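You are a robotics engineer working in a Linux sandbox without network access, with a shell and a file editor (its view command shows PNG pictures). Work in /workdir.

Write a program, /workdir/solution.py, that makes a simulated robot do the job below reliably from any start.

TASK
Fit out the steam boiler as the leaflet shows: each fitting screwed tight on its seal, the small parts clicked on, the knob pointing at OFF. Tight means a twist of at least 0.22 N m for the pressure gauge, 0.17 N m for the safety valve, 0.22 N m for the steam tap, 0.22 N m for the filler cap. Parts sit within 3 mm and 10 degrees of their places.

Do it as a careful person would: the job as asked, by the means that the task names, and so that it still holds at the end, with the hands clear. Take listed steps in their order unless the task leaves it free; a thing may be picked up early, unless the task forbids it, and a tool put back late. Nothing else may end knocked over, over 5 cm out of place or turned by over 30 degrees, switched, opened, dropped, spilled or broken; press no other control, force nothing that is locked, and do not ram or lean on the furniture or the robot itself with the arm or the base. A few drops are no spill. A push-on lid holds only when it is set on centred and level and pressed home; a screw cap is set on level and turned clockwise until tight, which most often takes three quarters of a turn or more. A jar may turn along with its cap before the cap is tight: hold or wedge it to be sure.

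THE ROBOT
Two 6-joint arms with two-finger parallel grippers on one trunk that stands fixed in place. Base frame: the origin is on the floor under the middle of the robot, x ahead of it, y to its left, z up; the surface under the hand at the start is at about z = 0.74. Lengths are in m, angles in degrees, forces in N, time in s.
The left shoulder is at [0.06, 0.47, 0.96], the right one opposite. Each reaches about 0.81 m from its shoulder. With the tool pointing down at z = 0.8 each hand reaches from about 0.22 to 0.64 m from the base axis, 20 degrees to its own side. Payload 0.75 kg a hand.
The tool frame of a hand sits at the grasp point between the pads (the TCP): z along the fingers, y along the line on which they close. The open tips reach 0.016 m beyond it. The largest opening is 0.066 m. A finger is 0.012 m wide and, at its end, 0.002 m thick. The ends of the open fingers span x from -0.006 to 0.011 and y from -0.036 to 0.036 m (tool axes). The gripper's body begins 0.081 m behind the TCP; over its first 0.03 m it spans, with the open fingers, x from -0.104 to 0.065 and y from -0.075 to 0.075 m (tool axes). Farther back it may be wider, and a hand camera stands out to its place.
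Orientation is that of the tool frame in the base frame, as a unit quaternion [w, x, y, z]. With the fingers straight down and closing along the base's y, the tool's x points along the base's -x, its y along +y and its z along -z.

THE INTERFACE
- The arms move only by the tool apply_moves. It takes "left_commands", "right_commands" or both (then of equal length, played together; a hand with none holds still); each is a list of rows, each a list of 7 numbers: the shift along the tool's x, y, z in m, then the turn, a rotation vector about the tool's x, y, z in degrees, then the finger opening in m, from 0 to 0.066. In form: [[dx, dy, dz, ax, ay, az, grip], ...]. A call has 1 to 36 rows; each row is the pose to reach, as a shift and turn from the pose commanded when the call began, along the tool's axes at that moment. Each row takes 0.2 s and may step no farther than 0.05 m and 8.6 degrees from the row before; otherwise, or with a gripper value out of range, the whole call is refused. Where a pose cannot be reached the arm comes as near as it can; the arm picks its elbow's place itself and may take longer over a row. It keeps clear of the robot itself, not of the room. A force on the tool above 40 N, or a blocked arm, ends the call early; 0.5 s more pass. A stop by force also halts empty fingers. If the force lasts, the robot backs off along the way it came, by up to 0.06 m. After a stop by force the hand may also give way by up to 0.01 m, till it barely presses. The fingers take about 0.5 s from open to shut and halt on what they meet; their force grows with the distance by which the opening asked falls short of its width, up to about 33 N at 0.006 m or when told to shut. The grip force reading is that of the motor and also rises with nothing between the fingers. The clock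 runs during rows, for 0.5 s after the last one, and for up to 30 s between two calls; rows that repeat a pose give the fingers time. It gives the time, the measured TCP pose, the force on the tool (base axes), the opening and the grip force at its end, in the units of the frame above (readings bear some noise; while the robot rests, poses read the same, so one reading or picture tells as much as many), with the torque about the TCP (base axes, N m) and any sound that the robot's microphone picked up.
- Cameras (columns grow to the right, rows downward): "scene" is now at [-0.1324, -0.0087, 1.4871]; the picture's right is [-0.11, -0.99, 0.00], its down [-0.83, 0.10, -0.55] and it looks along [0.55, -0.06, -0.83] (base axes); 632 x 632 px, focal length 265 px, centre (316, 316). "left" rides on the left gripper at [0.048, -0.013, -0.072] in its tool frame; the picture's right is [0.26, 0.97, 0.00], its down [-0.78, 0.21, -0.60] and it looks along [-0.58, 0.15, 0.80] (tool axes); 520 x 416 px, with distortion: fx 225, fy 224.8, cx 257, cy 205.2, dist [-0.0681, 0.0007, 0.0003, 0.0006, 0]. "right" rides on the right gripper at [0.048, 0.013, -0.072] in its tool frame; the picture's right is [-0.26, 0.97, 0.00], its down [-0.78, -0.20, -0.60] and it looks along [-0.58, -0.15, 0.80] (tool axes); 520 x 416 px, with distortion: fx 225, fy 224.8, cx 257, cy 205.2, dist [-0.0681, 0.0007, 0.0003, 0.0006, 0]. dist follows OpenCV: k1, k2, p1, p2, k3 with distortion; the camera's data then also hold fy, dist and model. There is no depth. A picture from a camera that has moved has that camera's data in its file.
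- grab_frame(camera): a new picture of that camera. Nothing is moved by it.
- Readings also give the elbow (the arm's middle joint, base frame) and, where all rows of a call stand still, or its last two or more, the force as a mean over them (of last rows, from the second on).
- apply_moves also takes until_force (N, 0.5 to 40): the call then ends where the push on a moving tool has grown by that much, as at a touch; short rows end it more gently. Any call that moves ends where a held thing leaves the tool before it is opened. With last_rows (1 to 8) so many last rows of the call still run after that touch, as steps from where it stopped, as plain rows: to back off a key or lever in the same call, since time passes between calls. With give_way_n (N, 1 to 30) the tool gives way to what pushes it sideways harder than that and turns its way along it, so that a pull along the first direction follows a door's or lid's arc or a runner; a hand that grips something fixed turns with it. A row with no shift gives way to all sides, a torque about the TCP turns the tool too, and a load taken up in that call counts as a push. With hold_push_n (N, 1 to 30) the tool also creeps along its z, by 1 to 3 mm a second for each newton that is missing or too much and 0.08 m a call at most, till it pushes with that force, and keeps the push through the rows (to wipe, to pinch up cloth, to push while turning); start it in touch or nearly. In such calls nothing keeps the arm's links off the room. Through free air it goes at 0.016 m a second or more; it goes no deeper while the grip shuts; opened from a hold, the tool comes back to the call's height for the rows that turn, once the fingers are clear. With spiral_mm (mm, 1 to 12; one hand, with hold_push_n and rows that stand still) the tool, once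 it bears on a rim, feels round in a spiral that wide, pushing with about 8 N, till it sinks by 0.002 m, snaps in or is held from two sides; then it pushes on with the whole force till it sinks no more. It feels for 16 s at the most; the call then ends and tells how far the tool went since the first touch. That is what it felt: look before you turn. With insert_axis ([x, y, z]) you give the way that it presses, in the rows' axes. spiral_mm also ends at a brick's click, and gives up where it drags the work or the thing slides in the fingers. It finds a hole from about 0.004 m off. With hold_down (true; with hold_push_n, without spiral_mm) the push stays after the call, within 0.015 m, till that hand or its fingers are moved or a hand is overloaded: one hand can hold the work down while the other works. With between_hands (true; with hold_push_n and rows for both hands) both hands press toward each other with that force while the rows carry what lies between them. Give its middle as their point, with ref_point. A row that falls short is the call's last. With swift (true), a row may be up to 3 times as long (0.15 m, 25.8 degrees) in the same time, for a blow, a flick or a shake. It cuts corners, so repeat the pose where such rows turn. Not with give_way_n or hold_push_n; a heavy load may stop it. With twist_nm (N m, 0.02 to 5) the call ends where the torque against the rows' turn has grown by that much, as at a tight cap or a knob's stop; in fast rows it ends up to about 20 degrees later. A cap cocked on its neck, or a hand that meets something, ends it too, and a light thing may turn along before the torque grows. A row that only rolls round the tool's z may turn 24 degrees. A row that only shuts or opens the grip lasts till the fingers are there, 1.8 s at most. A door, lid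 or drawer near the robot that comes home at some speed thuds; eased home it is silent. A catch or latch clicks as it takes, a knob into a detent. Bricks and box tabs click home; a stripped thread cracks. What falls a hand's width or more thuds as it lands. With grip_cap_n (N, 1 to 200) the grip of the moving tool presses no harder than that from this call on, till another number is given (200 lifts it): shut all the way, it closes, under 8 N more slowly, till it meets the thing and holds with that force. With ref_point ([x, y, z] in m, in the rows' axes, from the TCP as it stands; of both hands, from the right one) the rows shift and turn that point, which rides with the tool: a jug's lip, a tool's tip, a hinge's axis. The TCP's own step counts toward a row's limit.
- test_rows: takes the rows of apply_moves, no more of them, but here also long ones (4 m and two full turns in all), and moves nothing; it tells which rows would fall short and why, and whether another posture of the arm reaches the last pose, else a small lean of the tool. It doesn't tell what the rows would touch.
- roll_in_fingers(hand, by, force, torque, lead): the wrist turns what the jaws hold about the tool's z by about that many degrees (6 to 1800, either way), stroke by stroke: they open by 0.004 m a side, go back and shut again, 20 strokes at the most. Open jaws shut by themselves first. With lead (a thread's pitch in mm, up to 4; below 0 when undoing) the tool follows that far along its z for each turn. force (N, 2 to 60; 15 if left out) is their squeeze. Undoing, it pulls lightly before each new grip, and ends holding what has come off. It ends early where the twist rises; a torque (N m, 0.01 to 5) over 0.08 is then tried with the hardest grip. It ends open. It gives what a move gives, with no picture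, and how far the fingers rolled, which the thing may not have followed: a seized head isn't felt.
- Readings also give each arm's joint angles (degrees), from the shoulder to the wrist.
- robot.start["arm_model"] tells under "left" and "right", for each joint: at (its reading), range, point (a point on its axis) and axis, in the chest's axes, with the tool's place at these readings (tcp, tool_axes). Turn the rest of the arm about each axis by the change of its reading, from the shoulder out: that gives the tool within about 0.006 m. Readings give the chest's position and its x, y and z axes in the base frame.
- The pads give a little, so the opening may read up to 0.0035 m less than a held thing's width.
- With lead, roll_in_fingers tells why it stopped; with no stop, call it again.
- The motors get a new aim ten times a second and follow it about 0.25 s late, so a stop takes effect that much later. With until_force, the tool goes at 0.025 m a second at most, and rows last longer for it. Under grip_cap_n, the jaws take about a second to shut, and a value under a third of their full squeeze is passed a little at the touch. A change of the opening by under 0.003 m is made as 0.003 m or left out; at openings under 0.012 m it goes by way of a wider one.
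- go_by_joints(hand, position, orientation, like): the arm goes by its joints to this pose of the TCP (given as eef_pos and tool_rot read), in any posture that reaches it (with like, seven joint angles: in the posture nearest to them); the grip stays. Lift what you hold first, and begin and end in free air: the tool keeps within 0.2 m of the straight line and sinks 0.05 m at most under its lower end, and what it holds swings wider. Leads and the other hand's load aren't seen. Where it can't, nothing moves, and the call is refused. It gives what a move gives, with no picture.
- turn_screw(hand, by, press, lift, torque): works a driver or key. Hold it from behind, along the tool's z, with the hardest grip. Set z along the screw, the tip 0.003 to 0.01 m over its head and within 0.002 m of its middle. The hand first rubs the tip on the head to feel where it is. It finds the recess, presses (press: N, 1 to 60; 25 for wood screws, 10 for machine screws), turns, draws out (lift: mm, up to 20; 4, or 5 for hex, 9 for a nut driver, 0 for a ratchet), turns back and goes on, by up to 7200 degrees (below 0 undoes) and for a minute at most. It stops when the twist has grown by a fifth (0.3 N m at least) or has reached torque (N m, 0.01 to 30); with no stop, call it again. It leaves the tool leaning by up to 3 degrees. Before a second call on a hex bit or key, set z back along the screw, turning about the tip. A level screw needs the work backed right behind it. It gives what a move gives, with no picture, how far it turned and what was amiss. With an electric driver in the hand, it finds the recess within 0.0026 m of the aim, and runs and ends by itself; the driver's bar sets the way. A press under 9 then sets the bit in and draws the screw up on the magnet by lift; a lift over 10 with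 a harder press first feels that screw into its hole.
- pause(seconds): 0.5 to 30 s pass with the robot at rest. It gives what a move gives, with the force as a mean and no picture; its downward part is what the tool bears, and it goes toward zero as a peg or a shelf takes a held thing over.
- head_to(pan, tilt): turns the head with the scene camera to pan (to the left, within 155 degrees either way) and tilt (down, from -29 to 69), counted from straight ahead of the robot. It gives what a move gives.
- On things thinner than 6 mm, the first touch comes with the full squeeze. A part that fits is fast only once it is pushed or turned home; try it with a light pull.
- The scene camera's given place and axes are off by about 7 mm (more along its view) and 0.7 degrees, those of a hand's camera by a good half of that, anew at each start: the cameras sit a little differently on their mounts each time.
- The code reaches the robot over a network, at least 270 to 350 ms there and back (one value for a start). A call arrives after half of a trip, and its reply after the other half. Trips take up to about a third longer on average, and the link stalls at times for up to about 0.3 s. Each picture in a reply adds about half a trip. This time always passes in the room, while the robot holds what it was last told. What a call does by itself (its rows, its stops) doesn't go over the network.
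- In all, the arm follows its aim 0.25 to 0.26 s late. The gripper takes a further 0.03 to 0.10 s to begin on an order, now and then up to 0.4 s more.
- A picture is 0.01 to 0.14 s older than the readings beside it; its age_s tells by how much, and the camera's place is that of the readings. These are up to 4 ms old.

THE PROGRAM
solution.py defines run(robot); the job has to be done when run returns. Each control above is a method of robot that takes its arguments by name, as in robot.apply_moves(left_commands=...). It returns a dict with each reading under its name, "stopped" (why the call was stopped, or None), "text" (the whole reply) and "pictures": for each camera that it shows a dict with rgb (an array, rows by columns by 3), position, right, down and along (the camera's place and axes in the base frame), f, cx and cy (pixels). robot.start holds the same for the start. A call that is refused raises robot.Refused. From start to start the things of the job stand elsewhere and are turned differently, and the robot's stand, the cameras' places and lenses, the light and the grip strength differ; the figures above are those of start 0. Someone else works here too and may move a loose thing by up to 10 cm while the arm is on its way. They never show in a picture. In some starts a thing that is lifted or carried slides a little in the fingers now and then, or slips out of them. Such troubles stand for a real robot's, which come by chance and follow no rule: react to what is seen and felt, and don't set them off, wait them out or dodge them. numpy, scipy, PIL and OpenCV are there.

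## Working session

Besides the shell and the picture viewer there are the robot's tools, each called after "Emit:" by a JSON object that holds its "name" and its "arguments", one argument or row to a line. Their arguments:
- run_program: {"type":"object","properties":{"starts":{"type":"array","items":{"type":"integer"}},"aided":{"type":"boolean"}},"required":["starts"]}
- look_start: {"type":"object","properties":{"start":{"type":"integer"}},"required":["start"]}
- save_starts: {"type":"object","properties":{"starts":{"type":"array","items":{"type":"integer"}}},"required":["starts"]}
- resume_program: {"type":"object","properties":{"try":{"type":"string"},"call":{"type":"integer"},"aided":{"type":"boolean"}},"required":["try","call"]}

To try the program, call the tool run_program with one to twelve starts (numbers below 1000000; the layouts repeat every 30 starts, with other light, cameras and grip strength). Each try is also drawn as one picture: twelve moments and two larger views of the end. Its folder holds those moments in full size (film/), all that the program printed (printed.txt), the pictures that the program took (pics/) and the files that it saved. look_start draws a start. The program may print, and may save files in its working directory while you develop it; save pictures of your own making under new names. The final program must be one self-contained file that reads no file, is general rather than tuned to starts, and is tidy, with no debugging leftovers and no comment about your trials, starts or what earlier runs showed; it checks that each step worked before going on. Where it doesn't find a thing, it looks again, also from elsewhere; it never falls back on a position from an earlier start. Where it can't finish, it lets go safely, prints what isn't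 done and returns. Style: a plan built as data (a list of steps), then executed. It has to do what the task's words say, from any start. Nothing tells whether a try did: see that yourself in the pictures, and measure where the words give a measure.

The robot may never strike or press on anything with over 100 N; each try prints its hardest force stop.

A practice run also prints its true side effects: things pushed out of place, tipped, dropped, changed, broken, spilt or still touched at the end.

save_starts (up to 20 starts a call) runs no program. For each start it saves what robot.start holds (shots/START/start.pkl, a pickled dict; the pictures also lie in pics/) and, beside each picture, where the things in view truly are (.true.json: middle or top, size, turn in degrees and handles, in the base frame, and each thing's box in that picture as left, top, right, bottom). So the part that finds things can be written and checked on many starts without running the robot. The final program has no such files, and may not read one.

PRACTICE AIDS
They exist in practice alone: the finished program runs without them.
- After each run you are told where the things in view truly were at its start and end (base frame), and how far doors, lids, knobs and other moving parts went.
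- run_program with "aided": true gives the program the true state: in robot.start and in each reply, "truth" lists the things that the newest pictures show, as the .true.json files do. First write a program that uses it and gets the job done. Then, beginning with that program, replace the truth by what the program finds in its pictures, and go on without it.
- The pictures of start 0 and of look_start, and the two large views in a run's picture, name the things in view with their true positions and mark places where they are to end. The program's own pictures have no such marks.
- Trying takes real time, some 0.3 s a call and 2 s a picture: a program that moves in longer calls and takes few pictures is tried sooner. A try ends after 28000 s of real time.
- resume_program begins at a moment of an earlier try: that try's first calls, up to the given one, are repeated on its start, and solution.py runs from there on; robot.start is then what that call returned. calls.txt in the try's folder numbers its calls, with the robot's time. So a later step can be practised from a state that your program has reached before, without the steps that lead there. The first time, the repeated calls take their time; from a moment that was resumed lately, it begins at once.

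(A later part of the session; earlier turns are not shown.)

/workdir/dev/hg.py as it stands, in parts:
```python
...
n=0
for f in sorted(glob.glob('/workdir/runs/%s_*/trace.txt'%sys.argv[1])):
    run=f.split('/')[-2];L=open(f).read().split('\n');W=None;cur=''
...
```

```bash
cd /workdir; grep -E ', try |^FAILED|Traceback|^!!|aim lost' runs/098_*/trace.txt | sed 's#runs/098_start##; s#/trace.txt##' | cut -c1-140
```

```text
182:   aim lost c217 travel [ 0.1  0.5  1.9  0.7 -1.2 -0.6]
182:   aim lost c396 travel [-0.   0.9  1.7  0.3 -1.1 -0.4]
182:steam tap, try 1: something is in the way of the right hand
182:!! 527 stopped in row 2 (right hand): the force on the tool passed its limit at 40 N (the reading
182:!! 940 stopped in row 2 (right hand): the force on the tool passed its limit at 40 N (the reading
182:red seal, try 1: the red seal is not down on its seat
182:strainer, try 1: the strainer is not down on its seat
182:   aim lost c1156 travel [ 0.3 -2.3  2.2 -0.5 -1.2  0. ]
182:strainer, try 2: the strainer is nowhere to be seen
182:FAILED strainer
184:!! 126 stopped in row 2 (left hand): the force on the tool passed its limit at 40 N (the readings
184:!! 131 stopped in row 2 (left hand): the force on the tool passed its limit at 40 N (the readings
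184:   aim lost c138 relax [ 0.1  0.1 -2.1 -0.2  1.4  0.3]
184:!! 166 stopped in row 2 (left hand): the force on the tool passed its limit at 40 N (the readings
184:!! 169 stopped in row 2 (left hand): the force on the tool passed its limit at 40 N (the readings
184:!! 172 stopped in row 2 (left hand): the force on the tool passed its limit at 40 N (the readings
184:!! 173 stopped in row 2 (left hand): the force on the tool passed its limit at 40 N (the readings
184:!! 175 stopped in row 2 (left hand): the force on the tool passed its limit at 40 N (the readings
184:!! 179 stopped in row 2 (left hand): the force on the tool passed its limit at 40 N (the readings
184:!! 212 stopped in row 3 (left hand): the force on the tool passed its limit at 40 N (the readings
184:!! 215 stopped in row 2 (left hand): the force on the tool passed its limit at 40 N (the readings
184:!! 217 stopped in row 2 (left hand): the force on the tool passed its limit at 40 N (the readings
184:!! 221 stopped in row 2 (left hand): the force on the tool passed its limit at 40 N (the readings
184:!! 223 stopped in row 2 (left hand): the force on the tool passed its limit at 40 N (the readings
184:!! 225 stopped in row 2 (left hand): the force on the tool passed its limit at 40 N (the readings
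184:pressure gauge, try 1: no hand can get at the pressure gauge
184:pressure gauge, try 2: no hand can get at the pressure gauge
184:pressure gauge, try 3: no hand can get at the pressure gauge
184:pressure gauge, try 4: no hand can get at the pressure gauge
184:pressure gauge, try 5: no hand can get at the pressure gauge
184:pressure gauge, try 6: no hand can get at the pressure gauge
184:pressure gauge, try 7: no hand can get at the pressure gauge
184:pressure gauge, try 8: no hand can get at the pressure gauge
184:pressure gauge, try 9: no hand can get at the pressure gauge
184:pressure gauge, try 10: no hand can get at the pressure gauge
184:FAILED ready pressure gauge
184:!! 515 stopped in row 2 (left hand): the force on the tool passed its limit at 40 N (the readings
184:!! 520 stopped in row 2 (left hand): the force on the tool passed its limit at 40 N (the readings
184:!! 522 stopped in row 2 (left hand): the force on the tool passed its limit at 40 N (the readings
184:   aim lost c527 travel [ 0.3  2.8 -1.  -0.5  0.5  0.1]
184:steam tap, try 1: the steam tap sits badly in the hand
187:   aim lost c131 travel [-1.   2.6  0.4 -1.1 -0.6  0. ]
187:green seal, try 1: the left arm was stopped: stopped in row 2 (left hand): the held thing left the tool; the commanded pose is now the m
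190:red lens, try 1: the red lens is not where it was
```

```bash
cd /workdir; cat dev/sec.sh; dev/sec.sh 098_start182 'strainer' 200; dev/sec.sh 098_start182 'red seal' 200; dev/sec.sh 098_start182 'ready steam tap' 200
```

```text
#!/bin/bash
# sec.sh RUN_startNN 'part'
awk -v p="== $2" 'index($0,"==")==1{on=index($0,p)==1} on' /workdir/runs/$1/trace.txt | grep -v '^  turn' | cut -c1-${3:-190}
== strainer t1758 c1102
 take strainer c1102 left hold 0 lean 15 [0.333, 0.272, 0.759] y-127.0 t0
  held c1117 w2.8 g32 [0.68, 0.66] [-1.2  0.   0.3  0.1 -0.3 -0.8] [0.332, 0.274, 0.798] y-122.0 t0
   sight c1130 [ 0.4 -0.  26.5  0.1  0.1] [0.47, 0.51] [0.453, 0.055, 0.895] y104.0 t1
  sink c1140 n2 [ 0.  -2.  21.1 -0.3  0.2] w2.8 F4 [0.453, 0.053, 0.889] y104.0 t1 
  rub n3 [ 1.  -0.2]
  sink c1148 n5 [ 0.3 -0.5  9.1  0.1  0.8] w2.8 F8 [0.454, 0.054, 0.877] y104.0 t0 
  seat c1151 [ 0.6 -1.1 12.2] tilt 0.1 head -49 [0.453, 0.055, 0.868] y107.0 t0
strainer, try 1: the strainer is not down on its seat
   aim lost c1156 travel [ 0.3 -2.3  2.2 -0.5 -1.2  0. ]
strainer, try 2: the strainer is nowhere to be seen
FAILED strainer
== red seal t1341 c830
 take red seal c830 left hold 0 lean 37 [0.571, 0.256, 0.764] y-65.0 t0
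  held c849 w26.2 g10 [1.04] [-1.  -0.  -0.1 -0.3  0.5 -0.2] [0.57, 0.256, 0.811] y-66.0 t0
   sight c860 [ 0.4 -0.3  6.1 -0.3  1.3] [1.03] [0.545, -0.045, 0.87] y-58.0 t2
  sink c866 n3 [-0.4  0.3  1.6  0.2  1.7] w26.2 F15 [0.545, -0.045, 0.863] y-58.0 t2 
  sink c877 n2 [-0.2 -0.2  1.1  0.6 -0.8] w26.2 F6 [0.545, -0.045, 0.862] y-58.0 t2 
  seat c881 [ 0.1 -0.2 19.9] tilt 1.5 head 121 [0.545, -0.045, 0.862] y-58.0 t2
  push c908 n13 left 10.4 click 0 r lean 30 [0.6 1.1] [0.545, -0.045, 0.857] y-58.0 t17
  seat c912 [-0.4 -0.  16. ] tilt 21.8 head 116 [0.545, -0.045, 0.857] y-58.0 t17
!! 940 stopped in row 2 (right hand): the force on the tool passed its limit at 40 N (the reading
  push c940 n17 left 6.8 click 0 r lean 46 [-1.7 -0.3] [0.545, -0.045, 0.855] y-60.0 t19
  seat c944 [ 0.6  0.4 13.6] tilt 21.4 head 117 [0.545, -0.045, 0.855] y-60.0 t19
  push c978 n16 left 0.8 click 0 l lean 45 [1.6 1. ] [0.545, -0.045, 0.851] y-56.0 t17
  seat c982 [-0.   0.2  9.5] tilt 11.2 head 117 [0.545, -0.045, 0.852] y-47.0 t12
red seal, try 1: the red seal is not down on its seat
  push c1020 n14 left 1.3 click 0 r lean 31 [-0.6  0.5] [0.544, -0.045, 0.848] y-48.0 t5
  seat c1024 [-0.5  0.5  4.8] tilt 3.5 head 14 [0.544, -0.045, 0.848] y-48.0 t4
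ck red_seal 1024
== ready steam tap t124 c54
 take safety valve c57 right hold 0 lean 6 [0.58, -0.449, 0.763] y-31.0 t89
  held c75 w23.8 g32 [0.83, 0.77] [ 0.3 -0.  -1.3  0.9 -1.3  1.1] [0.58, -0.447, 0.8] y2.0 t89
  set c86 [ 412. -359.  751.] t90 [0.414, -0.357, 0.753] y154.0 t90
 take safety valve c86 right hold 2 lean 45 [0.414, -0.357, 0.753] y154.0 t90
  held c98 w27.4 g32 [0.83, 0.77] [ 0.3 -0.1 -0.1  1.8 -0.1  2.4] [0.415, -0.356, 0.791] y159.0 t90
  shove steam tap c98 t225 [665. -75. 751.] tilt 96 [0.666, -0.078, 0.751] y-86.0 t95 7.1 right rake way -90 h15
  sink c123 n20 [ 1.7 -0.9  2.3  4.5  4.2] w27.4 F18 [0.666, -0.078, 0.751] y-86.0 t95 
   creep c130 [ 2.  0. -3.] [2, 1, -1, -4, -7, -4, -3] F20
  shove steam tap c142 t286 [691. -94. 760.] tilt 96 [0.671, -0.11, 0.751] y-81.0 t95 5.4 right rake way -105 h14
  sink c151 n3 [ 1.   0.1 34.   2.7  0.1] w27.4 F5 [0.671, -0.11, 0.751] y-81.0 t95 
   creep c164 [-4. -2.  5.] [31, 29, 23, 18, 15, 12, 7, 7, 7, 6, 5, 5, 5] F10
  shove steam tap c184 t355 [ 668. -103.  757.] tilt 96 [0.666, -0.108, 0.756] y-128.0 t94 7.1 right rake way -90 h9
  sink c193 n3 [ 1.5  1.  33.2  0.5 -0.4] w27.4 F4 [0.666, -0.108, 0.756] y-128.0 t94 
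   creep c206 [-3. -2.  5.] [29, 25, 21, 18, 14, 9, 7, 7, 7, 7, 6, 6, 5] F22
   aim lost c217 travel [ 0.1  0.5  1.9  0.7 -1.2 -0.6]
  shove steam tap c225 t415 [ 664. -113.  757.] tilt 94 [0.664, -0.119, 0.756] y-109.0 t94 4.9 right rake way -90 h15
   creep c234 [-0. -1.  2.] [21, 18, 15, 11, 7, 2] F11
  sink c237 n3 [-0.3 -0.  30.2  0.1  0. ] w27.3 F20 [0.664, -0.119, 0.756] y-109.0 t94 
   creep c250 [ -3. -17.  -9.] [28, 24, 22, 16, 15, 13, 13, 13, 10, 10, 10, 10, -9] F15
   creep c259 [ 3.  0. -2.] [-14, -14, -14, -16, -15, -12, -5, -5, -2] F24
  shove steam tap c267 t474 [ 679. -128.  758.] tilt 94 [0.678, -0.133, 0.756] y-113.0 t94 4.6 right rake way -105 h16
   creep c277 [-9. -7.  2.] [32, 27, 24, 16, 12, 11, 2] F34
  sink c287 n10 [ 0.9  0.4 12.5  1.9 -2. ] w23.8 F14 [0.678, -0.133, 0.756] y-113.0 t94 
   creep c294 [ 4. -1. -1.] [14, 8, 5, 4, 3, 1, -1] F22
  shove steam tap c314 t546 [ 670. -152.  757.] tilt 94 [0.668, -0.159, 0.756] y-125.0 t94 4.5 right rake way -90 h13
  sink c331 n10 [-0.3  1.2 -0.5  1.   0.1] w23.8 F19 [0.668, -0.159, 0.756] y-125.0 t94 
   creep c338 [ 4. -1. -5.] [0, -1, -1, -1, -1, -4, -5] F4
  shove steam tap c358 t613 [ 674. -183.  757.] tilt 93 [0.672, -0.188, 0.756] y-94.0 t94 2.4 right rake way -120 h15
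  sink c378 n13 [-0.6  0.9 -0.5  0.3 -2. ] w23.8 F10 [0.672, -0.188, 0.756] y-94.0 t94 
   creep c385 [ 3. -1. -1.] [-2, -3, -5, -2, 0, 1, -1] F21
   aim lost c396 travel [-0.   0.9  1.7  0.3 -1.1 -0.4]
  set c407 [ 413. -360.  753.] t89 [0.394, -0.404, 0.753] y175.0 t90
 take steam tap c408 right hold 0 lean 28 [0.659, -0.213, 0.751] y-112.0 t95
steam tap, try 1: something is in the way of the right hand
  shove steam tap c426 t727 [ 661. -209.  750.] tilt 97 [0.659, -0.214, 0.751] y-111.0 t95 2.4 right tips way 150 h13
  sink c446 n12 [-0.4 -0.5  0.4  1.1 -1.7] w0.0 F21 [0.659, -0.214, 0.751] y-111.0 t95 
   creep c453 [ 1.  6. -5.] [2, -1, -3, -3, -3, -4, -5] F14
  shove steam tap c464 t783 [ 642. -191.  750.] tilt 95 [0.642, -0.196, 0.751] y-122.0 t95 3.0 right tips way 180 h20
  sink c482 n11 [-0.9 -0.7 -1.2  1.6 -0.8] w0.0 F15 [0.642, -0.196, 0.751] y-122.0 t95 
   creep c489 [1. 5. 1.] [-2, -3, -5, -2, -1, 0, 1] F32
  shove steam tap c500 t831 [ 625. -189.  750.] tilt 96 [0.624, -0.194, 0.751] y-125.0 t95 3.3 right tips way -105 h14
!! 527 stopped in row 2 (right hand): the force on the tool passed its limit at 40 N (the reading
  sink c527 n19 [ 0.6 -1.6 -1.9  7.1  2.7] w0.0 F18 [0.624, -0.194, 0.751] y-125.0 t95 ['stopped in row 2 (right hand): the force on the to']
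   creep c534 [ 2. -3. -1.] [-2, -2, -2, -2, -2, -1, -1] F15
 take steam tap c557 right hold 0 lean 17 [0.617, -0.224, 0.751] y-121.0 t95
  held c567 w23.5 g32 [0.67, 0.65] [-0.7  0.3  0.7  6.8  0.3 -2.1] [0.614, -0.226, 0.783] y-122.0 t95
  set c579 [ 418. -503.  754.] t95 [0.41, -0.501, 0.751] y175.0 t95
ck ready_steam_tap 579
```

```bash
cd /workdir; cat src/k_mates.py
```

```text
# ---------------------------------------------------------------------------- fitting things on the boiler

THREAD_TURN = 1080
MOST_TWIST = 0.3
NIP = 8
TRIES = 10


class Fitter(Handler):
    """The ways in which a part goes on: each takes up the work wherever it stands."""

    def is_on(self, thing, step):
        T = inverse(self.boiler @ on_boiler(step.site, 0)) @ thing.T
        highest = max((step.entry + step.rest) / 2, step.rest + 4) * MM
        return not thing.jammed and norm(T[:2, 3]) < 3 * MM and T[2, 3] < highest and tilt_of(T) < 24 + 8 * thing.is_ring

    def check_seated(self, thing, step, T, within):
        if abs(T[2, 3] - step.seat * MM) > within or not self.is_on(thing, step):
            raise Trouble(f'the {thing.name} is not down on its seat')

    def fetch(self, thing, step):
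        """Gets a part into a hand; returns that arm and the pose, in the boiler's frame, that it is to rest in."""
        thing.jammed, thing.turned = False, 0
        goal = self.boiler @ on_boiler(step.site, step.rest)
        arm, rest = self.bring(thing, self.by_spin(thing, goal, step.spins, self.bulks([thing])))
        return arm, inverse(self.boiler) @ rest

    def lay_ready(self, thing, step):
        """Moves a part into the open if no hand could take it once the parts before it are on the boiler."""
        before = {self.things[other.part]: self.boiler @ on_boiler(other.site, other.seat)
                  for other in FITTING[:[other.part for other in FITTING].index(step.part)]}
        bulks = self.bulks([thing, *before]) + [bulk.moved(T) for other, T in before.items() for bulk in other.bulks]
        if self.taking_costs(thing, thing.T, bulks).min() > TAKEABLE - 0.4:
            self.move_aside(thing)

    def insert(self, thing, step):
        """Brings a part and slides it on till it rests, feeling round where it does not go on at once; returns
        the arm and the tool pose at which the part would be home."""
        (arm, rest), depth = self.fetch(thing, step), (step.entry - step.rest) * MM
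        for _ in range(3):
            target, end = self.line_up(arm, step.site, rest, step.entry * MM), arm.in_hand[:3, 3]
            left = arm.sink(target, end, patience=2)
            if left > depth / 2:
                target = arm.rub(target, end)
                left = arm.sink(target, end, patience=2)
            if left < depth / 2:
                return arm, pose(UP * (step.seat - step.rest) * MM - arm.error(target, end)[:3] * [1, 1, 0]) @ target
            arm.relax()
            self.rise(arm, 0.025)
        raise Trouble(f'the {thing.name} does not go on')

    def press(self, thing, step, width, across=0 * UP, aside=0 * UP, **forces):
        """Presses a part home with the fingertips that far apart (mm); returns the arm and the height left."""
        hold, seat = Hold(thing.height / MM, width, 0, leans=(0, 60)), self.boiler @ on_boiler(step.site, step.seat)
        bulks = [bulk for bulk in self.bulks([thing]) if norm(bulk.T[:2, 3] - seat[:2, 3]) > 0.002]
        grasp = self.best_grasp(hold, seat, bulks, across)
        arm, clear = grasp.arm, (step.rest - step.seat + 4) * MM
        self.hover(arm, above(seat @ grasp.tool, clear - 0.015), hold.width)
        for height, within in ((0.01, 3 * MM), (0, 0.8 * MM)):
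            target = self.boiler_seen(self.look(arm), step.site) @ inverse(self.boiler) @ pose(aside) @ seat @ grasp.tool
            arm.home_in(above(target, clear + height), grasp.point, within)
        left = arm.push(target, grasp.point, **forces)
        self.set_grip(arm, hold.opening(0.005))
        self.rise(arm, pace=0.15)
        self.set_grip(arm, WIDE)
        thing.T = unspun(above(seat, max(left, 0)), thing.T)
        return arm, left

    def slip_over(self, thing, step):
        """Slips a ring over the tip of its stud, and lets go only when it is seen to be in line. One that is held at
        a side is hooked on by its other side first."""
        arm, rest = self.fetch(thing, step)
        grip = apply(arm.grasp.tool, arm.grasp.point) * [1, 1, 0]
        dip, pull = min(12, 0.14 / thing.radius), 0.7 * MM * unit(grip)
        rest = rest @ nudge(pose(pull), np.r_[0, 0, 0, dip * np.cross(unit(grip), UP)], grip)
        target = self.line_up(arm, step.site, rest @ pose(-2 * pull), step.entry * MM)
        if not arm.cradling:
            arm.sink(above(target, 1.5 * MM), arm.in_hand[:3, 3], patience=2)
            target = pose((self.boiler @ rest)[:3, :3] @ pull * 2) @ target
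        for again in range(4):
            left = arm.sink(above(target, -2.5 * MM if arm.cradling else -MM), arm.in_hand[:3, 3], patience=2)
            view = self.look(arm)
            self.check_hand(arm, view)
            error = gap(self.boiler_seen(view, step.site) @ rest, arm.tool @ arm.in_hand)
            if norm(error[:2]) < (1.1 + 0.4 * again) * MM and norm(error[3:5]) < 21 and (again or left < 1.5 * MM):
                self.let_go(arm)
                return self.inspect(arm, thing, step.site)
            target = pose(error[:3]) @ arm.tool
            arm.home_in(above(target, -error[2]), arm.in_hand[:3, 3], 0.3 * MM)
        raise Trouble(f'the {thing.name} does not come into line')

    def lay_seal(self, thing, step):
        """Lays a seal on its stud and presses it down, on its high and its low side if it is tilted or binds."""
        radius, hinge = thing.radius / MM, 0 * UP
        if not self.is_on(thing, step):
            self.slip_over(thing, step)
        for _ in range(5):
            if not self.is_on(thing, step):
                raise Trouble(f'the {thing.name} is not on its stud')
            slope = thing.T[:3, 2] * [1, 1, 0]
            hinge = unit(np.cross(UP, slope)) if norm(slope) > 0.17 else hinge
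            arm, left = self.press(thing, step, 2 * radius - 8.2, hinge, slope * thing.height, hardest=21, enough=12)
            T, hinge = self.inspect(arm, thing, step.site), arm.tool[:3, 1]
            if left < 2 * MM:
                return self.check_seated(thing, step, T, 3.5 * MM)
        thing.jammed = True
        raise Trouble(f'the {thing.name} does not go down')

    def drop_in(self, thing, step):
        arm, _ = self.insert(thing, step)
        self.let_go(arm)
        self.check_seated(thing, step, self.inspect(arm, thing, step.site), 3 * MM)

    def click_on(self, thing, step):
        """Pushes a part on while it is held, and if that brings no click, harder from above."""
        arm = self.arms['left']
        clicks, seat = arm.clicks, self.boiler @ on_boiler(step.site, step.seat)
        try:
            if not thing.clicked and not self.is_on(thing, step):
                arm, target = self.insert(thing, step)
                if arm.clicks == clicks:
                    arm.push(target, arm.in_hand[:3, 3], hardest=18)
                self.let_go(arm)
            for _ in range(3):
                if thing.clicked or arm.clicks > clicks:
                    thing.T = unspun(seat, thing.T)
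                    return
                arm, left = self.press(thing, step, 0, hardest=33)
                if left < -3 * MM:
                    raise Trouble(f'the {thing.name} is not on its site')
        finally:
            thing.clicked |= arm.clicks > clicks
        thing.jammed = not thing.clicked
        raise Trouble(f'the {thing.name} does not click')

    def best_stroke(self, thing, hold, longest=300):
        """The grasp from which the longest easy turn can be made, and that turn."""
        costs = self.grasp_costs([hold], thing.T, self.bulks([thing]))
        worst, options = np.where(hold.fits, costs, np.inf), []
        for steps in range(1, longest // 15 + 1):
            worst = np.maximum(worst, np.roll(costs, steps, -1))
            options.append((worst.min() + 8 / steps, steps, worst.argmin()))
        cost, steps, index = min(options)
        if np.isinf(cost):
            raise Trouble(f'there is no room to turn the {thing.name}')
        return self.grasp_at([hold], np.unravel_index(index, costs.shape)), 15 * steps

    def look_over(self, thing, site):
        """Takes a camera over a part that can be turned; returns the part's pose from its site."""
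        grasp, stroke = self.best_stroke(thing, thing.holds[0], 60)
        self.hover(grasp.arm, thing.T @ rot('z', -stroke / 2) @ grasp.tool, WIDE)
        return self.inspect(grasp.arm, thing, site)

    def surround(self, grasp, T, site):
        """Brings open fingers down round a part at pose T; returns how its arm's camera would correct T."""
        arm = grasp.arm
        self.hover(arm, T @ grasp.tool, grasp.hold.opening(0.005))
        for height, across in ((0.012, 3 * MM), (0, 1.2 * MM)):
            seen = self.boiler_seen(self.look(arm), site) @ inverse(self.boiler)
            arm.home_in(above(seen @ T @ grasp.tool, height), grasp.point, across)
        return seen

    def swing(self, grasp, T, start, end, lead=0.0, **options):
        """Turns the hand clockwise round the axis of pose T; returns the angle that it got to."""
        arm, angles = grasp.arm, np.linspace(start, end, int(abs(end - start) / 2) + 2)
        path = arm.joints_for(T @ shift(z=-lead * (angles - start) / 360) @ rot('z', -angles) @ grasp.tool)
        return end if arm.follow(path[1:], **options) else angles[np.abs(path - arm.q).sum(1).argmin()]

    def clamp(self, thing, grasp):
        """Grips a part for turning, no harder than lets it slip before a thread can come to harm."""
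        self.shut(grasp.arm, thing, grasp.hold, (1.1 + 0.1 * thing.misses) / grasp.hold.width)

    def unclamp(self, grasp):
        if not grasp.arm.in_step:
            grasp.arm.relax()
        self.set_grip(grasp.arm, grasp.hold.opening(0.004))

    def wrench(self, thing, grasp, T, stroke, pace, lead=0.0):
        """Grips a part, turns it and lets it go; returns the angle turned, and whether the twist stopped the hand."""
        self.clamp(thing, grasp)
        angle = self.swing(grasp, T, 0, stroke, lead, pace=pace, twist_nm=MOST_TWIST)
        stopped = 'torque' in grasp.arm.stop
        self.unclamp(grasp)
        return angle, stopped

    def twists(self, grasp, T, stroke):
        """Makes a stroke in short turns, and yields the twist read after each; it is infinite if it stops the hand."""
        for angle in range(0, stroke, NIP):
            self.swing(grasp, T, angle, angle + NIP, pace=0.25, twist_nm=MOST_TWIST)
            yield np.inf if 'torque' in grasp.arm.stop else grasp.arm.twist(T)

    def run_down(self, thing, step):
        """Turns a part stroke by stroke till its thread is used up."""
        def place():
            height = step.seat + (step.rest - step.seat) * max(0, 1 - thing.turned / THREAD_TURN)
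            return unspun(self.boiler @ on_boiler(step.site, height), thing.T)

        thing.T, lead = place(), (step.rest - step.seat) * MM * 360 / THREAD_TURN
        grasp, stroke = self.best_stroke(thing, thing.holds[0])
        arm, seen = grasp.arm, self.surround(grasp, thing.T, step.site)
        for _ in range(THREAD_TURN // stroke + 5):
            angle, stopped = self.wrench(thing, grasp, seen @ thing.T, stroke, 0.6, lead)
            thing.turned += angle
            thing.T = place()
            if thing.turned > THREAD_TURN * (0.95 if stopped else 0.999):
                break
            if arm.in_step:
                self.swing(grasp, seen @ thing.T, angle, 0, pace=0.9)
            if not arm.in_step or norm(arm.error(seen @ thing.T @ grasp.tool, grasp.point)[:3]) > 4 * MM:
                self.rise(arm)
                seen = self.surround(grasp, thing.T, step.site)
        self.rise(arm)

    def pull_tight(self, thing, step):
        """Whether a slow stroke, with the fingers on the part's flats if it has any, meets the twist asked for,
        over what the same stroke reads in the air."""
        T = thing.T = unspun(self.boiler @ on_boiler(step.site, step.seat), thing.T)
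        grasp, stroke = self.best_stroke(thing, thing.spanner or thing.holds[0], 45)
        self.hover(grasp.arm, T @ grasp.tool, WIDE)
        idle = np.clip(list(self.twists(grasp, above(T, HOVER), stroke)), 0.05, 0.5)
        T = self.surround(grasp, T, step.site) @ T
        self.clamp(thing, grasp)
        tight = any(twist - friction > 1.25 * step.twist for twist, friction in zip(self.twists(grasp, T, stroke), idle))
        self.unclamp(grasp)
        self.rise(grasp.arm, 0.06)
        return tight

    def screw_on(self, thing, step):
        if not self.is_on(thing, step):
            arm, _ = self.insert(thing, step)
            self.let_go(arm)
            self.inspect(arm, thing, step.site)
        if not self.is_on(thing, step):
            raise Trouble(f'the {thing.name} does not stand on its thread')
        for _ in range(3):
            if thing.turned < 0.95 * THREAD_TURN:
                self.run_down(thing, step)
            proud = ramp(self.look_over(thing, step.site)[2, 3] / MM, step.seat, step.rest)
            if proud < 0.65 and self.pull_tight(thing, step):
                return
            thing.turned = THREAD_TURN * min(1 - proud, 0.7)
        thing.jammed = proud > 0.65
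        raise Trouble(f'the {thing.name} does not come tight')

    def click_and_point(self, thing, step):
        """Clicks a knob on, and turns it till its mark points along the boiler's x."""
        self.click_on(thing, step)
        for _ in range(6):
            off = heading(self.look_over(thing, step.site)[:3, 0])
            if abs(off) < 4:
                return
            thing.T = unspun(self.boiler @ on_boiler(step.site, step.seat), thing.T)
            grasp, stroke = self.best_stroke(thing, thing.holds[0], int(abs(off)) + 15)
            T = thing.T @ rot('z', -stroke * (off < 0))
            self.wrench(thing, grasp, self.surround(grasp, T, step.site) @ T, np.clip(off, -stroke, stroke), 0.2)
            self.rise(grasp.arm)
        raise Trouble(f'the {thing.name} does not point at OFF')

    def recover(self, thing):
        """Clears the hands, and finds a part again, and any other that was being handled."""
        places, other = self.clear_hands(), self.last_taken
        if other not in (None, thing) and not other.fitted:
            with suppress(Hopeless):
                self.find(other, places)
        self.last_taken = None
        if not thing.clicked and thing.turned < 180:
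            self.find(thing, places)

    def carry_out(self, step):
        """Does a step; after a trouble it clears the hands, finds the part again and goes on from there."""
        thing = self.things[step.part]
        heights = np.linspace(step.seat, step.entry, int((step.entry - step.seat) / 5) + 2)
        thing.haunts, thing.habit = [self.boiler @ on_boiler(step.site, height) for height in heights], 0.03
        if thing.is_ring:
            inner = norm(thing.shape.corners[:, :2], axis=1).min()
            for tilt in rot('y', np.array([20, 55])):  # hanging from the tip
                hang = shift(inner * (1 - tilt[0, 0]) - 0.75 * MM, 0, -0.85 * inner * tilt[0, 2]) @ tilt
                thing.haunts += list(self.boiler @ on_boiler(step.site, step.entry) @ rot('z', AZIMUTHS[::3]) @ hang)
        for thing.misses in range(TRIES):
            try:
                if thing.misses or thing.T is None:
                    self.recover(thing)
                step.action(self, thing, step)
                thing.fitted = step.action is not Fitter.lay_ready
                return True
            except Trouble as trouble:
                print(f'{step.part}, try {thing.misses + 1}: {trouble}')
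                thing.trying, thing.failed = [], thing.failed + thing.trying
                if isinstance(trouble, Hopeless):
                    break
        return False

    def withdraw(self):
        """Sets down what is held and takes both hands clear."""
        self.clear_hands()
        for side, arm in self.arms.items():
            self.travel(arm, self.rest_posture(side), None)
```

```bash
cd /workdir; for d in runs/08[5-9]_* runs/09[0-48]_*; do dev/sec.sh $(basename $d) 'strainer' 200 | grep -E 'seat c|sink' | tail -2 | tr '\n' ' ' | sed "s#^#$(basename $d) #" | cut -c1-190; echo; done | grep seat; 
```

```text
090_start100   sink c1369 n7 [-0.7 -0.1  0.4  3.6  6.8] w3.0 F12 [0.404, 0.155, 0.869] y-6.0 t3    seat c1372 [-0.6  0.5  8.2] tilt 2.5 head 0 [0.403, 0.156, 0.868] y-6.0 t0 
090_start103   sink c559 n10 [-0.1 -0.3  0.6  1.1  1.5] w3.0 F11 [0.404, 0.054, 0.869] y159.0 t3    seat c562 [ 1.4 -0.6  8.5] tilt 1.7 head -15 [0.404, 0.054, 0.868] y159.0 t0 
090_start108   sink c870 n10 [0.6 0.3 0.3 0.3 1.6] w2.9 F7 [0.453, 0.005, 0.869] y-47.0 t3    seat c873 [-0.1  0.4  8.9] tilt 1.6 head 138 [0.452, 0.005, 0.868] y-44.0 t0 
090_start118   sink c877 n9 [-0.1 -0.   0.1  2.6  2.2] w2.8 F20 [0.453, 0.104, 0.868] y102.0 t2    seat c880 [-0.   0.4  9.6] tilt 3.7 head -76 [0.453, 0.104, 0.868] y102.0 t0 
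090_start91   sink c701 n12 [ 0.3 -0.1  2.1  1.4  1.2] w2.8 F22 [0.453, 0.154, 0.869] y5.0 t4    seat c704 [ 0.  -0.1  9.5] tilt 1.4 head 1 [0.452, 0.154, 0.868] y5.0 t0 
090_start94   sink c1326 n8 [-0.2  0.3  0.5  3.4  5.8] w2.9 F20 [0.454, 0.155, 0.869] y179.0 t3    seat c1329 [-0.3  0.6  8.8] tilt 2.3 head -0 [0.453, 0.156, 0.868] y178.0 t0 
090_start95   sink c808 n10 [-0.2 -0.   2.2  0.9  1.5] w2.8 F9 [0.403, 0.155, 0.87] y-1.0 t5    seat c811 [-0.1  0.1  8.9] tilt 0.9 head 0 [0.403, 0.155, 0.868] y-1.0 t0 
091_start123   sink c841 n9 [0.6 0.6 1.2 3.2 2.7] w2.9 F11 [0.452, 0.055, 0.87] y-74.0 t4    seat c844 [ 0.6 -0.  10.3] tilt 1.6 head -68 [0.453, 0.055, 0.868] y-74.0 t0 
091_start126   sink c477 n11 [ 0.5  0.2 -0.6  1.7  1.4] w2.7 F14 [0.453, 0.154, 0.868] y178.0 t1    seat c480 [-0.2 -0.2  9.3] tilt 3.0 head 5 [0.454, 0.154, 0.868] y178.0 t0 
091_start128   sink c527 n8 [-0.2  0.1  0.8  2.   1.8] w2.6 F8 [0.403, 0.054, 0.869] y163.0 t4    seat c530 [-0.4 -0.7 10.1] tilt 2.2 head 165 [0.403, 0.054, 0.868] y163.0 t0 
091_start129   sink c600 n9 [ 0.1 -0.2  1.6 -0.1  0.6] w2.9 F6 [0.453, 0.155, 0.869] y-5.0 t4    seat c603 [-0.1  0.1  9.1] tilt 1.3 head -4 [0.452, 0.155, 0.868] y-5.0 t0 
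091_start133   sink c524 n6 [ 0.4  0.  -0.1  4.5  2.6] w2.9 F18 [0.403, 0.055, 0.869] y135.0 t3    seat c527 [-1.8 -0.9  8.7] tilt 3.2 head -37 [0.402, 0.055, 0.868] y135.0 t0 
091_start137   sink c944 n9 [ 0.  -0.   0.5  1.1  1. ] w2.8 F6 [0.453, 0.055, 0.869] y-53.0 t2    seat c947 [0.2 0.2 9.4] tilt 3.8 head 134 [0.454, 0.054, 0.868] y-53.0 t0 
091_start139   sink c492 n12 [-0.1 -0.4  1.1  0.4  0.9] w3.0 F11 [0.403, 0.154, 0.869] y174.0 t3    seat c495 [ 1.6 -1.5 10. ] tilt 4.3 head 4 [0.403, 0.154, 0.868] y174.0 t0 
094_start180   sink c789 n10 [ 0.2 -0.3  0.4  1.5  1.3] w2.8 F16 [0.404, 0.104, 0.868] y-5.0 t1    seat c792 [-0.2  0.8  9.5] tilt 4.5 head 2 [0.404, 0.104, 0.868] y-5.0 t0 
094_start181   sink c1195 n10 [0.  0.8 0.7 1.1 1.4] w2.8 F21 [0.413, 0.493, 0.759] y37.0 t0    seat c1198 [ 0.5  1.  10.1] tilt 1.2 head -2 [0.413, 0.493, 0.759] y37.0 t0 
094_start183   sink c570 n10 [-0.4 -0.1 -0.1  1.3  1.4] w2.7 F12 [0.453, 0.054, 0.869] y-76.0 t2    seat c573 [-1.9 -1.  11.4] tilt 7.7 head -78 [0.454, 0.055, 0.868] y-76.0 t0 
094_start185   sink c808 n10 [-0.3 -0.  -0.1  1.2  1.4] w3.0 F13 [0.404, 0.155, 0.868] y172.0 t1    seat c811 [ 1.9 -1.7  9.3] tilt 3.5 head -3 [0.404, 0.155, 0.868] y172.0 t0 
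094_start186   sink c2260 n10 [-0.5 -0.1  2.1  0.9  1. ] w2.7 F16 [0.453, 0.155, 0.868] y2.0 t1    seat c2263 [-0.1  0.9  9.6] tilt 3.3 head 7 [0.454, 0.155, 0.868] y2.0 t0 
094_start188   sink c599 n10 [ 0.1  0.5 -0.6  1.6  1. ] w2.9 F5 [0.403, 0.055, 0.869] y-50.0 t2    seat c602 [0.3 1.5 8.2] tilt 4.1 head 133 [0.403, 0.055, 0.868] y-50.0 t0 
094_start191   sink c1090 n10 [-0.7 -0.2  0.1  2.7  1.8] w2.8 F30 [0.402, 0.004, 0.869] y-65.0 t2    seat c1093 [-1.8  0.8  8.8] tilt 4.3 head 125 [0.402, 0.005, 0.868] y-65.0 t0 
094_start193   sink c504 n10 [0.1 0.8 0.5 1.6 1.3] w2.9 F9 [0.403, 0.055, 0.869] y165.0 t3    seat c507 [-0.8  0.   9.2] tilt 2.3 head 169 [0.402, 0.056, 0.868] y165.0 t0 
098_start182   sink c1148 n5 [ 0.3 -0.5  9.1  0.1  0.8] w2.8 F8 [0.454, 0.054, 0.877] y104.0 t0    seat c1151 [ 0.6 -1.1 12.2] tilt 0.1 head -49 [0.453, 0.055, 0.868] y107.0 t0 
098_start184   sink c1041 n12 [-0.1 -0.4  0.5  1.2  0.8] w2.9 F15 [0.453, 0.154, 0.869] y180.0 t2    seat c1044 [ 1.4 -0.4  8.3] tilt 0.6 head 8 [0.454, 0.154, 0.868] y179.0 t0 
098_start187   sink c823 n10 [0.1 0.3 1.7 1.6 1.6] w3.0 F8 [0.403, 0.205, 0.869] y179.0 t2    seat c826 [ 0.2 -0.6  8.8] tilt 0.3 head 4 [0.403, 0.205, 0.868] y179.0 t0 
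098_start190   sink c1094 n9 [0.  0.8 2.4 1.2 1.8] w2.9 F16 [0.403, 0.155, 0.869] y177.0 t4    seat c1097 [ 0.8 -0.  10.5] tilt 0.3 head -1 [0.403, 0.155, 0.868] y177.0 t0 
```

```bash
cd /workdir; dev/sec.sh 098_start184 'ready pressure gauge' 170 | grep -v 'try [2-9]'; dev/sec.sh 098_start184 'ready red lens' 170;  dev/sec.sh 098_start184 'pressure gauge' 170
```

```text
== ready pressure gauge t112 c48
 take safety valve c48 right hold 0 lean 11 [0.307, -0.347, 0.753] y113.0 t89
  held c59 w23.8 g33 [0.67, 0.63] [-0.5 -0.   0.3 10.6  0.   0.7] [0.305, -0.347, 0.792] y91.0 t90
  set c71 [341.  25. 752.] t90 [0.344, 0.019, 0.752] y-148.0 t90
 take safety valve c71 left hold 2 lean 53 [0.344, 0.019, 0.752] y-148.0 t90
  held c92 w26.8 g33 [0.49, 0.46] [ 0.1  0.3 -2.7  0.4  0.4 -2.2] [0.346, 0.02, 0.785] y-147.0 t90
  shove pressure gauge c92 t214 [619.  41. 763.] tilt 0 [0.621, 0.038, 0.762] y136.0 t0 7.7 left rake way 60 h42
  sink c111 n10 [ 1.6 -1.4 -1.3 -0.5 -2.8] w23.8 F10 [0.621, 0.038, 0.762] y136.0 t0 
   creep c118 [ 5. -1. -4.] [-1, -1, -4, -4, -4, -4, -4] F5
!! 126 stopped in row 2 (left hand): the force on the tool passed its limit at 40 N (the readings
!! 131 stopped in row 2 (left hand): the force on the tool passed its limit at 40 N (the readings
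  shove pressure gauge c135 t275 [630.   1. 763.] tilt 0 [0.63, 0.065, 0.762] y151.0 t0 8.3 left rake way 60 h41
   aim lost c138 relax [ 0.1  0.1 -2.1 -0.2  1.4  0.3]
  sink c155 n12 [ 2.2 -0.3  0.4 -1.4 -1. ] w23.8 F3 [0.63, 0.065, 0.762] y151.0 t0 
   creep c161 [ 2. -3. -2.] [0, -1, -3, -2, -1, -2] F4
!! 166 stopped in row 2 (left hand): the force on the tool passed its limit at 40 N (the readings
!! 169 stopped in row 2 (left hand): the force on the tool passed its limit at 40 N (the readings
!! 172 stopped in row 2 (left hand): the force on the tool passed its limit at 40 N (the readings
!! 173 stopped in row 2 (left hand): the force on the tool passed its limit at 40 N (the readings
!! 175 stopped in row 2 (left hand): the force on the tool passed its limit at 40 N (the readings
!! 179 stopped in row 2 (left hand): the force on the tool passed its limit at 40 N (the readings
  shove pressure gauge c186 t348 [629.  66. 763.] tilt 0 [0.63, 0.065, 0.762] y151.0 t0 7.2 left rake way 60 h42
  sink c193 n3 [ 1.6 -2.  25.8 -0.9 -1.3] w23.8 F5 [0.63, 0.065, 0.762] y151.0 t0 
   creep c204 [-1.  8.  9.] [22, 20, 19, 14, 10, 9, 8, 8, 8, 8, 9] F16
   creep c211 [-16.  -9.  -7.] [4, 4, 3, 3, 3, 4, -7] F9
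!! 212 stopped in row 3 (left hand): the force on the tool passed its limit at 40 N (the readings
!! 215 stopped in row 2 (left hand): the force on the tool passed its limit at 40 N (the readings
!! 217 stopped in row 2 (left hand): the force on the tool passed its limit at 40 N (the readings
!! 221 stopped in row 2 (left hand): the force on the tool passed its limit at 40 N (the readings
!! 223 stopped in row 2 (left hand): the force on the tool passed its limit at 40 N (the readings
!! 225 stopped in row 2 (left hand): the force on the tool passed its limit at 40 N (the readings
  set c236 [424. 288. 753.] t89 [0.431, 0.281, 0.753] y-3.0 t90
 take filler cap c237 right hold 0 lean 38 [0.648, -0.114, 0.763] y159.0 t0
  held c256 w48.9 g33 [0.42, 0.41] [ 0.7 -0.2 -0.9 -2.6 -0.7 -2. ] [0.639, -0.109, 0.791] y159.0 t1
  set c265 [ 387. -372.  761.] t0 [0.389, -0.374, 0.763] y-177.0 t0
 take safety valve c270 left hold 2 lean 53 [0.431, 0.281, 0.753] y-3.0 t90
  held c283 w27.4 g33 [0.54, 0.52] [ -0.6   0.   -0.8  11.1   0.2 -13.1] [0.43, 0.281, 0.79] y-3.0 t90
  shove pressure gauge c283 t522 [632.  60. 760.] tilt 63 [0.633, 0.058, 0.76] y116.0 t64 8.5 left rake way -90 h11
  sink c309 n20 [ 0.4 -0.1 -0.4 -0.6  0.2] w27.3 F33 [0.633, 0.058, 0.76] y116.0 t64 
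   creep c315 [-3.  1.  1.] [0, -1, 0, 0, 0, 1] F12
  set c348 [422. 288. 753.] t89 [0.426, 0.28, 0.753] y6.0 t90
 take blue stopper c349 right hold 0 lean 19 [0.516, -0.121, 0.75] y-1.0 t91
  held c369 w18.1 g33 [0.34, 0.31, 0.36] [-0.6 -0.1  0.2 -0.2  3.  -0.7] [0.514, -0.123, 0.78] y2.0 t92
  set c379 [343.  22. 750.] t92 [0.338, 0.018, 0.75] y-57.0 t91
pressure gauge, try 1: no hand can get at the pressure gauge
pressure gauge, try 10: no hand can get at the pressure gauge
FAILED ready pressure gauge
== ready red lens t1024 c476
 take safety valve c476 left hold 2 lean 53 [0.426, 0.28, 0.753] y6.0 t90
  held c488 w27.4 g33 [0.53, 0.5] [  1.3  -0.1  -0.6  10.2   0.9 -13.4] [0.426, 0.28, 0.79] y-7.0 t90
  shove red lens c488 t1046 [641. 128. 748.] tilt 0 [0.643, 0.128, 0.748] y6.0 t0 2.9 left rake way 75 h9
  sink c505 n9 [-0.3  0.1  0.3 -0.7 -0.2] w27.4 F17 [0.643, 0.128, 0.748] y6.0 t0 
   creep c511 [ 2. -2.  2.] [1, -1, -1, -2, -2, 2] F33
!! 515 stopped in row 2 (left hand): the force on the tool passed its limit at 40 N (the readings
!! 520 stopped in row 2 (left hand): the force on the tool passed its limit at 40 N (the readings
!! 522 stopped in row 2 (left hand): the force on the tool passed its limit at 40 N (the readings
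   aim lost c527 travel [ 0.3  2.8 -1.  -0.5  0.5  0.1]
  shove red lens c534 t1117 [649. 153. 748.] tilt 0 [0.651, 0.153, 0.748] y16.0 t0 2.0 left rake way 90 h12
  sink c551 n11 [ 0.6 -0.2  0.1 -0.5 -0.1] w27.4 F7 [0.651, 0.153, 0.748] y16.0 t0 
   creep c558 [ 2.  1. -1.] [-6, -6, -3, -3, -3, -2, -1] F18
  set c584 [423. 288. 753.] t89 [0.427, 0.28, 0.752] y-3.0 t90
 take red lens c585 left hold 0 lean 60 [0.648, 0.18, 0.748] y28.0 t0
  held c599 w15.8 g33 [0.82, 0.79] [ 0.2  0.2 -0.3 -0.2  0.2  0.3] [0.648, 0.181, 0.786] y28.0 t1
  set c611 [388. 421. 748.] t0 [0.39, 0.421, 0.748] y-24.0 t0
 take red lens c611 left hold 0 lean 7 [0.39, 0.421, 0.748] y-24.0 t0
  held c623 w15.9 g33 [0.92, 0.9] [-0.1  0.1  0.8  0.1 -0.1 -0. ] [0.388, 0.421, 0.786] y-23.0 t1
  set c636 [388. 419. 749.] t0 [0.39, 0.419, 0.748] y7.0 t0
ck ready_red_lens 636
```

```bash
cd /workdir/dev; cat pv.py cs.py; python cs.py 098_start184 111-135 | cut -c1-220; K=.6 python pv.py 098_start184 101 119 134 143 185 190 228 282
```

```text
"""pv.py RUN call... -> the hand pictures at these calls, upright, small"""
from lib import *
L,P=pics(sys.argv[1]);cnt=np.cumsum([not n.startswith('note') and n!='start' for n,_,_ in L])+int(os.environ.get('BASE',0));ims=[];k=float(os.environ.get('K',.7))
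for c in sys.argv[2:]:
    i,cam,p,last,tr=[p for p in P if cnt[p[0]]<=int(c)][-1];im=np.ascontiguousarray(cv2.resize(View(p).rgb[::-1,::-1,::-1],None,fx=k,fy=k,interpolation=cv2.INTER_AREA))
    cv2.putText(im,'c%d %s'%(cnt[i],cam),(3,14),0,.5,(255,255,255),1);ims.append(im)
sheet(ims,min(3,len(ims)),'/tmp/m.png')
from lib import *
run=sys.argv[1]
LOG=getlog(run);calls=[(n,k,o) for n,k,o in LOG if not n.startswith('note') and n!='start']
for rng in sys.argv[2:]:
    a,b=map(int,(rng+'-'+rng).split('-')[:2])
    for i in range(a,b+1):
        n,k,o=calls[i-1]
        if n=='grab_frame': print(i,'pic',k['camera']);continue
        s='left' if 'left_commands' in k or k.get('hand')=='left' else 'right';rows=k.get(s+'_commands',[[0]*7])
        w,x,y,z=o[s+'_tool_rot'];T=pose(o[s+'_eef_pos'],Rotation.from_quat([x,y,z,w]).as_matrix())
        print(i,n[:2],s[0],len(rows),'p',(T[:3,3]*1e3).round(),'q',solve(s,T).round(),'F',np.round(o[s+'_contact_force']),'w%.1f/%.1f g%.0f'%(o[s+'_gripper_width']*1e3,rows[-1][6]*1e3,o[s+'_grasp_force']),(o['stopped'] or '')[8:70])
111 ap l 2 p [598.  16. 847.] q [-42.  62.  35.   7.  49. 154.] F [ 8. -6.  3.] w23.8/0.0 g33 
112 ap l 2 p [600.  19. 846.] q [-41.  62.  35.   7.  48. 154.] F [ 8. -9.  3.] w23.8/0.0 g33 
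113 ap l 2 p [602.  23. 846.] q [-41.  62.  34.   7.  50. 154.] F [-26.  23.   1.] w23.8/0.0 g33 
114 ap l 2 p [604.  26. 843.] q [-41.  62.  35.   8.  49. 154.] F [ 2. -3.  3.] w23.8/0.0 g34 
115 ap l 2 p [606.  28. 844.] q [-41.  62.  35.   8.  49. 154.] F [ 17. -19.   4.] w23.8/0.0 g33 
116 ap l 2 p [611.  35. 844.] q [-40.  62.  35.   8.  49. 154.] F [-15.  11.  -2.] w23.8/0.0 g32 
117 ap l 2 p [616.  41. 844.] q [-39.  62.  35.   8.  49. 154.] F [-19.  16.  -2.] w23.8/0.0 g33 
118 ap l 2 p [618.  44. 844.] q [-39.  62.  35.   9.  49. 154.] F [ 3. -4. -1.] w23.8/0.0 g32 
119 ap l 2 p [616.  42. 844.] q [-39.  62.  35.   9.  49. 153.] F [ 6. -5. -0.] w23.8/0.0 g33 
120 ap l 2 p [613.  37. 845.] q [-40.  62.  35.   9.  49. 154.] F [-13.  10.  -2.] w23.8/0.0 g33 
121 ap l 2 p [612.  32. 852.] q [-40.  62.  34.   9.  50. 154.] F [ 0.  0. -1.] w23.8/0.0 g33 
122 ap l 2 p [609.  30. 846.] q [-41.  62.  35.  10.  49. 154.] F [ 20. -16.  -2.] w23.8/0.0 g33 
123 ap l 2 p [610.  28. 854.] q [-41.  62.  34.  10.  50. 154.] F [-19.  17.  -3.] w23.8/0.0 g33 
124 ap l 2 p [610.  27. 851.] q [-41.  62.  34.  10.  49. 154.] F [ 18. -15.  -7.] w23.8/0.0 g33 
125 ap l 2 p [610.  26. 854.] q [-41.  62.  34.  11.  49. 154.] F [ 16. -13.  -7.] w23.8/0.0 g33 
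126 ap l 2 p [611.  24. 861.] q [-41.  61.  35.  12.  48. 154.] F [ 5. -6.  1.] w23.8/0.0 g33 in row 2 (left hand): the force on the tool passed its limit a
127 ap l 2 p [612.  26. 861.] q [-41.  61.  35.  12.  48. 154.] F [ 26. -23.  -2.] w23.8/0.0 g33 
128 ap l 2 p [611.  23. 865.] q [-42.  61.  35.  14.  48. 154.] F [ 26. -23.  -3.] w23.8/0.0 g33 
129 ap l 2 p [610.  24. 864.] q [-42.  61.  35.  14.  49. 154.] F [ 12. -10.  -5.] w23.8/0.0 g33 
130 ap l 2 p [610.  23. 864.] q [-42.  61.  35.  15.  49. 154.] F [  1.  -0. -10.] w23.8/0.0 g33 
131 ap l 2 p [610.  21. 874.] q [-43.  61.  34.  16.  49. 154.] F [ 3. -4.  2.] w23.8/0.0 g33 in row 2 (left hand): the force on the tool passed its limit a
132 ap l 2 p [609.  22. 874.] q [-43.  60.  34.  17.  49. 154.] F [ 1. -1. -8.] w23.8/0.0 g33 
133 ap l 2 p [606.  20. 876.] q [-43.  61.  34.  19.  50. 154.] F [ 1.  0. -7.] w23.8/0.0 g33 
134 ap l 2 p [606.  20. 878.] q [-44.  60.  34.  20.  50. 154.] F [ 19. -18.  -7.] w23.8/0.0 g33 
135 pic left
```

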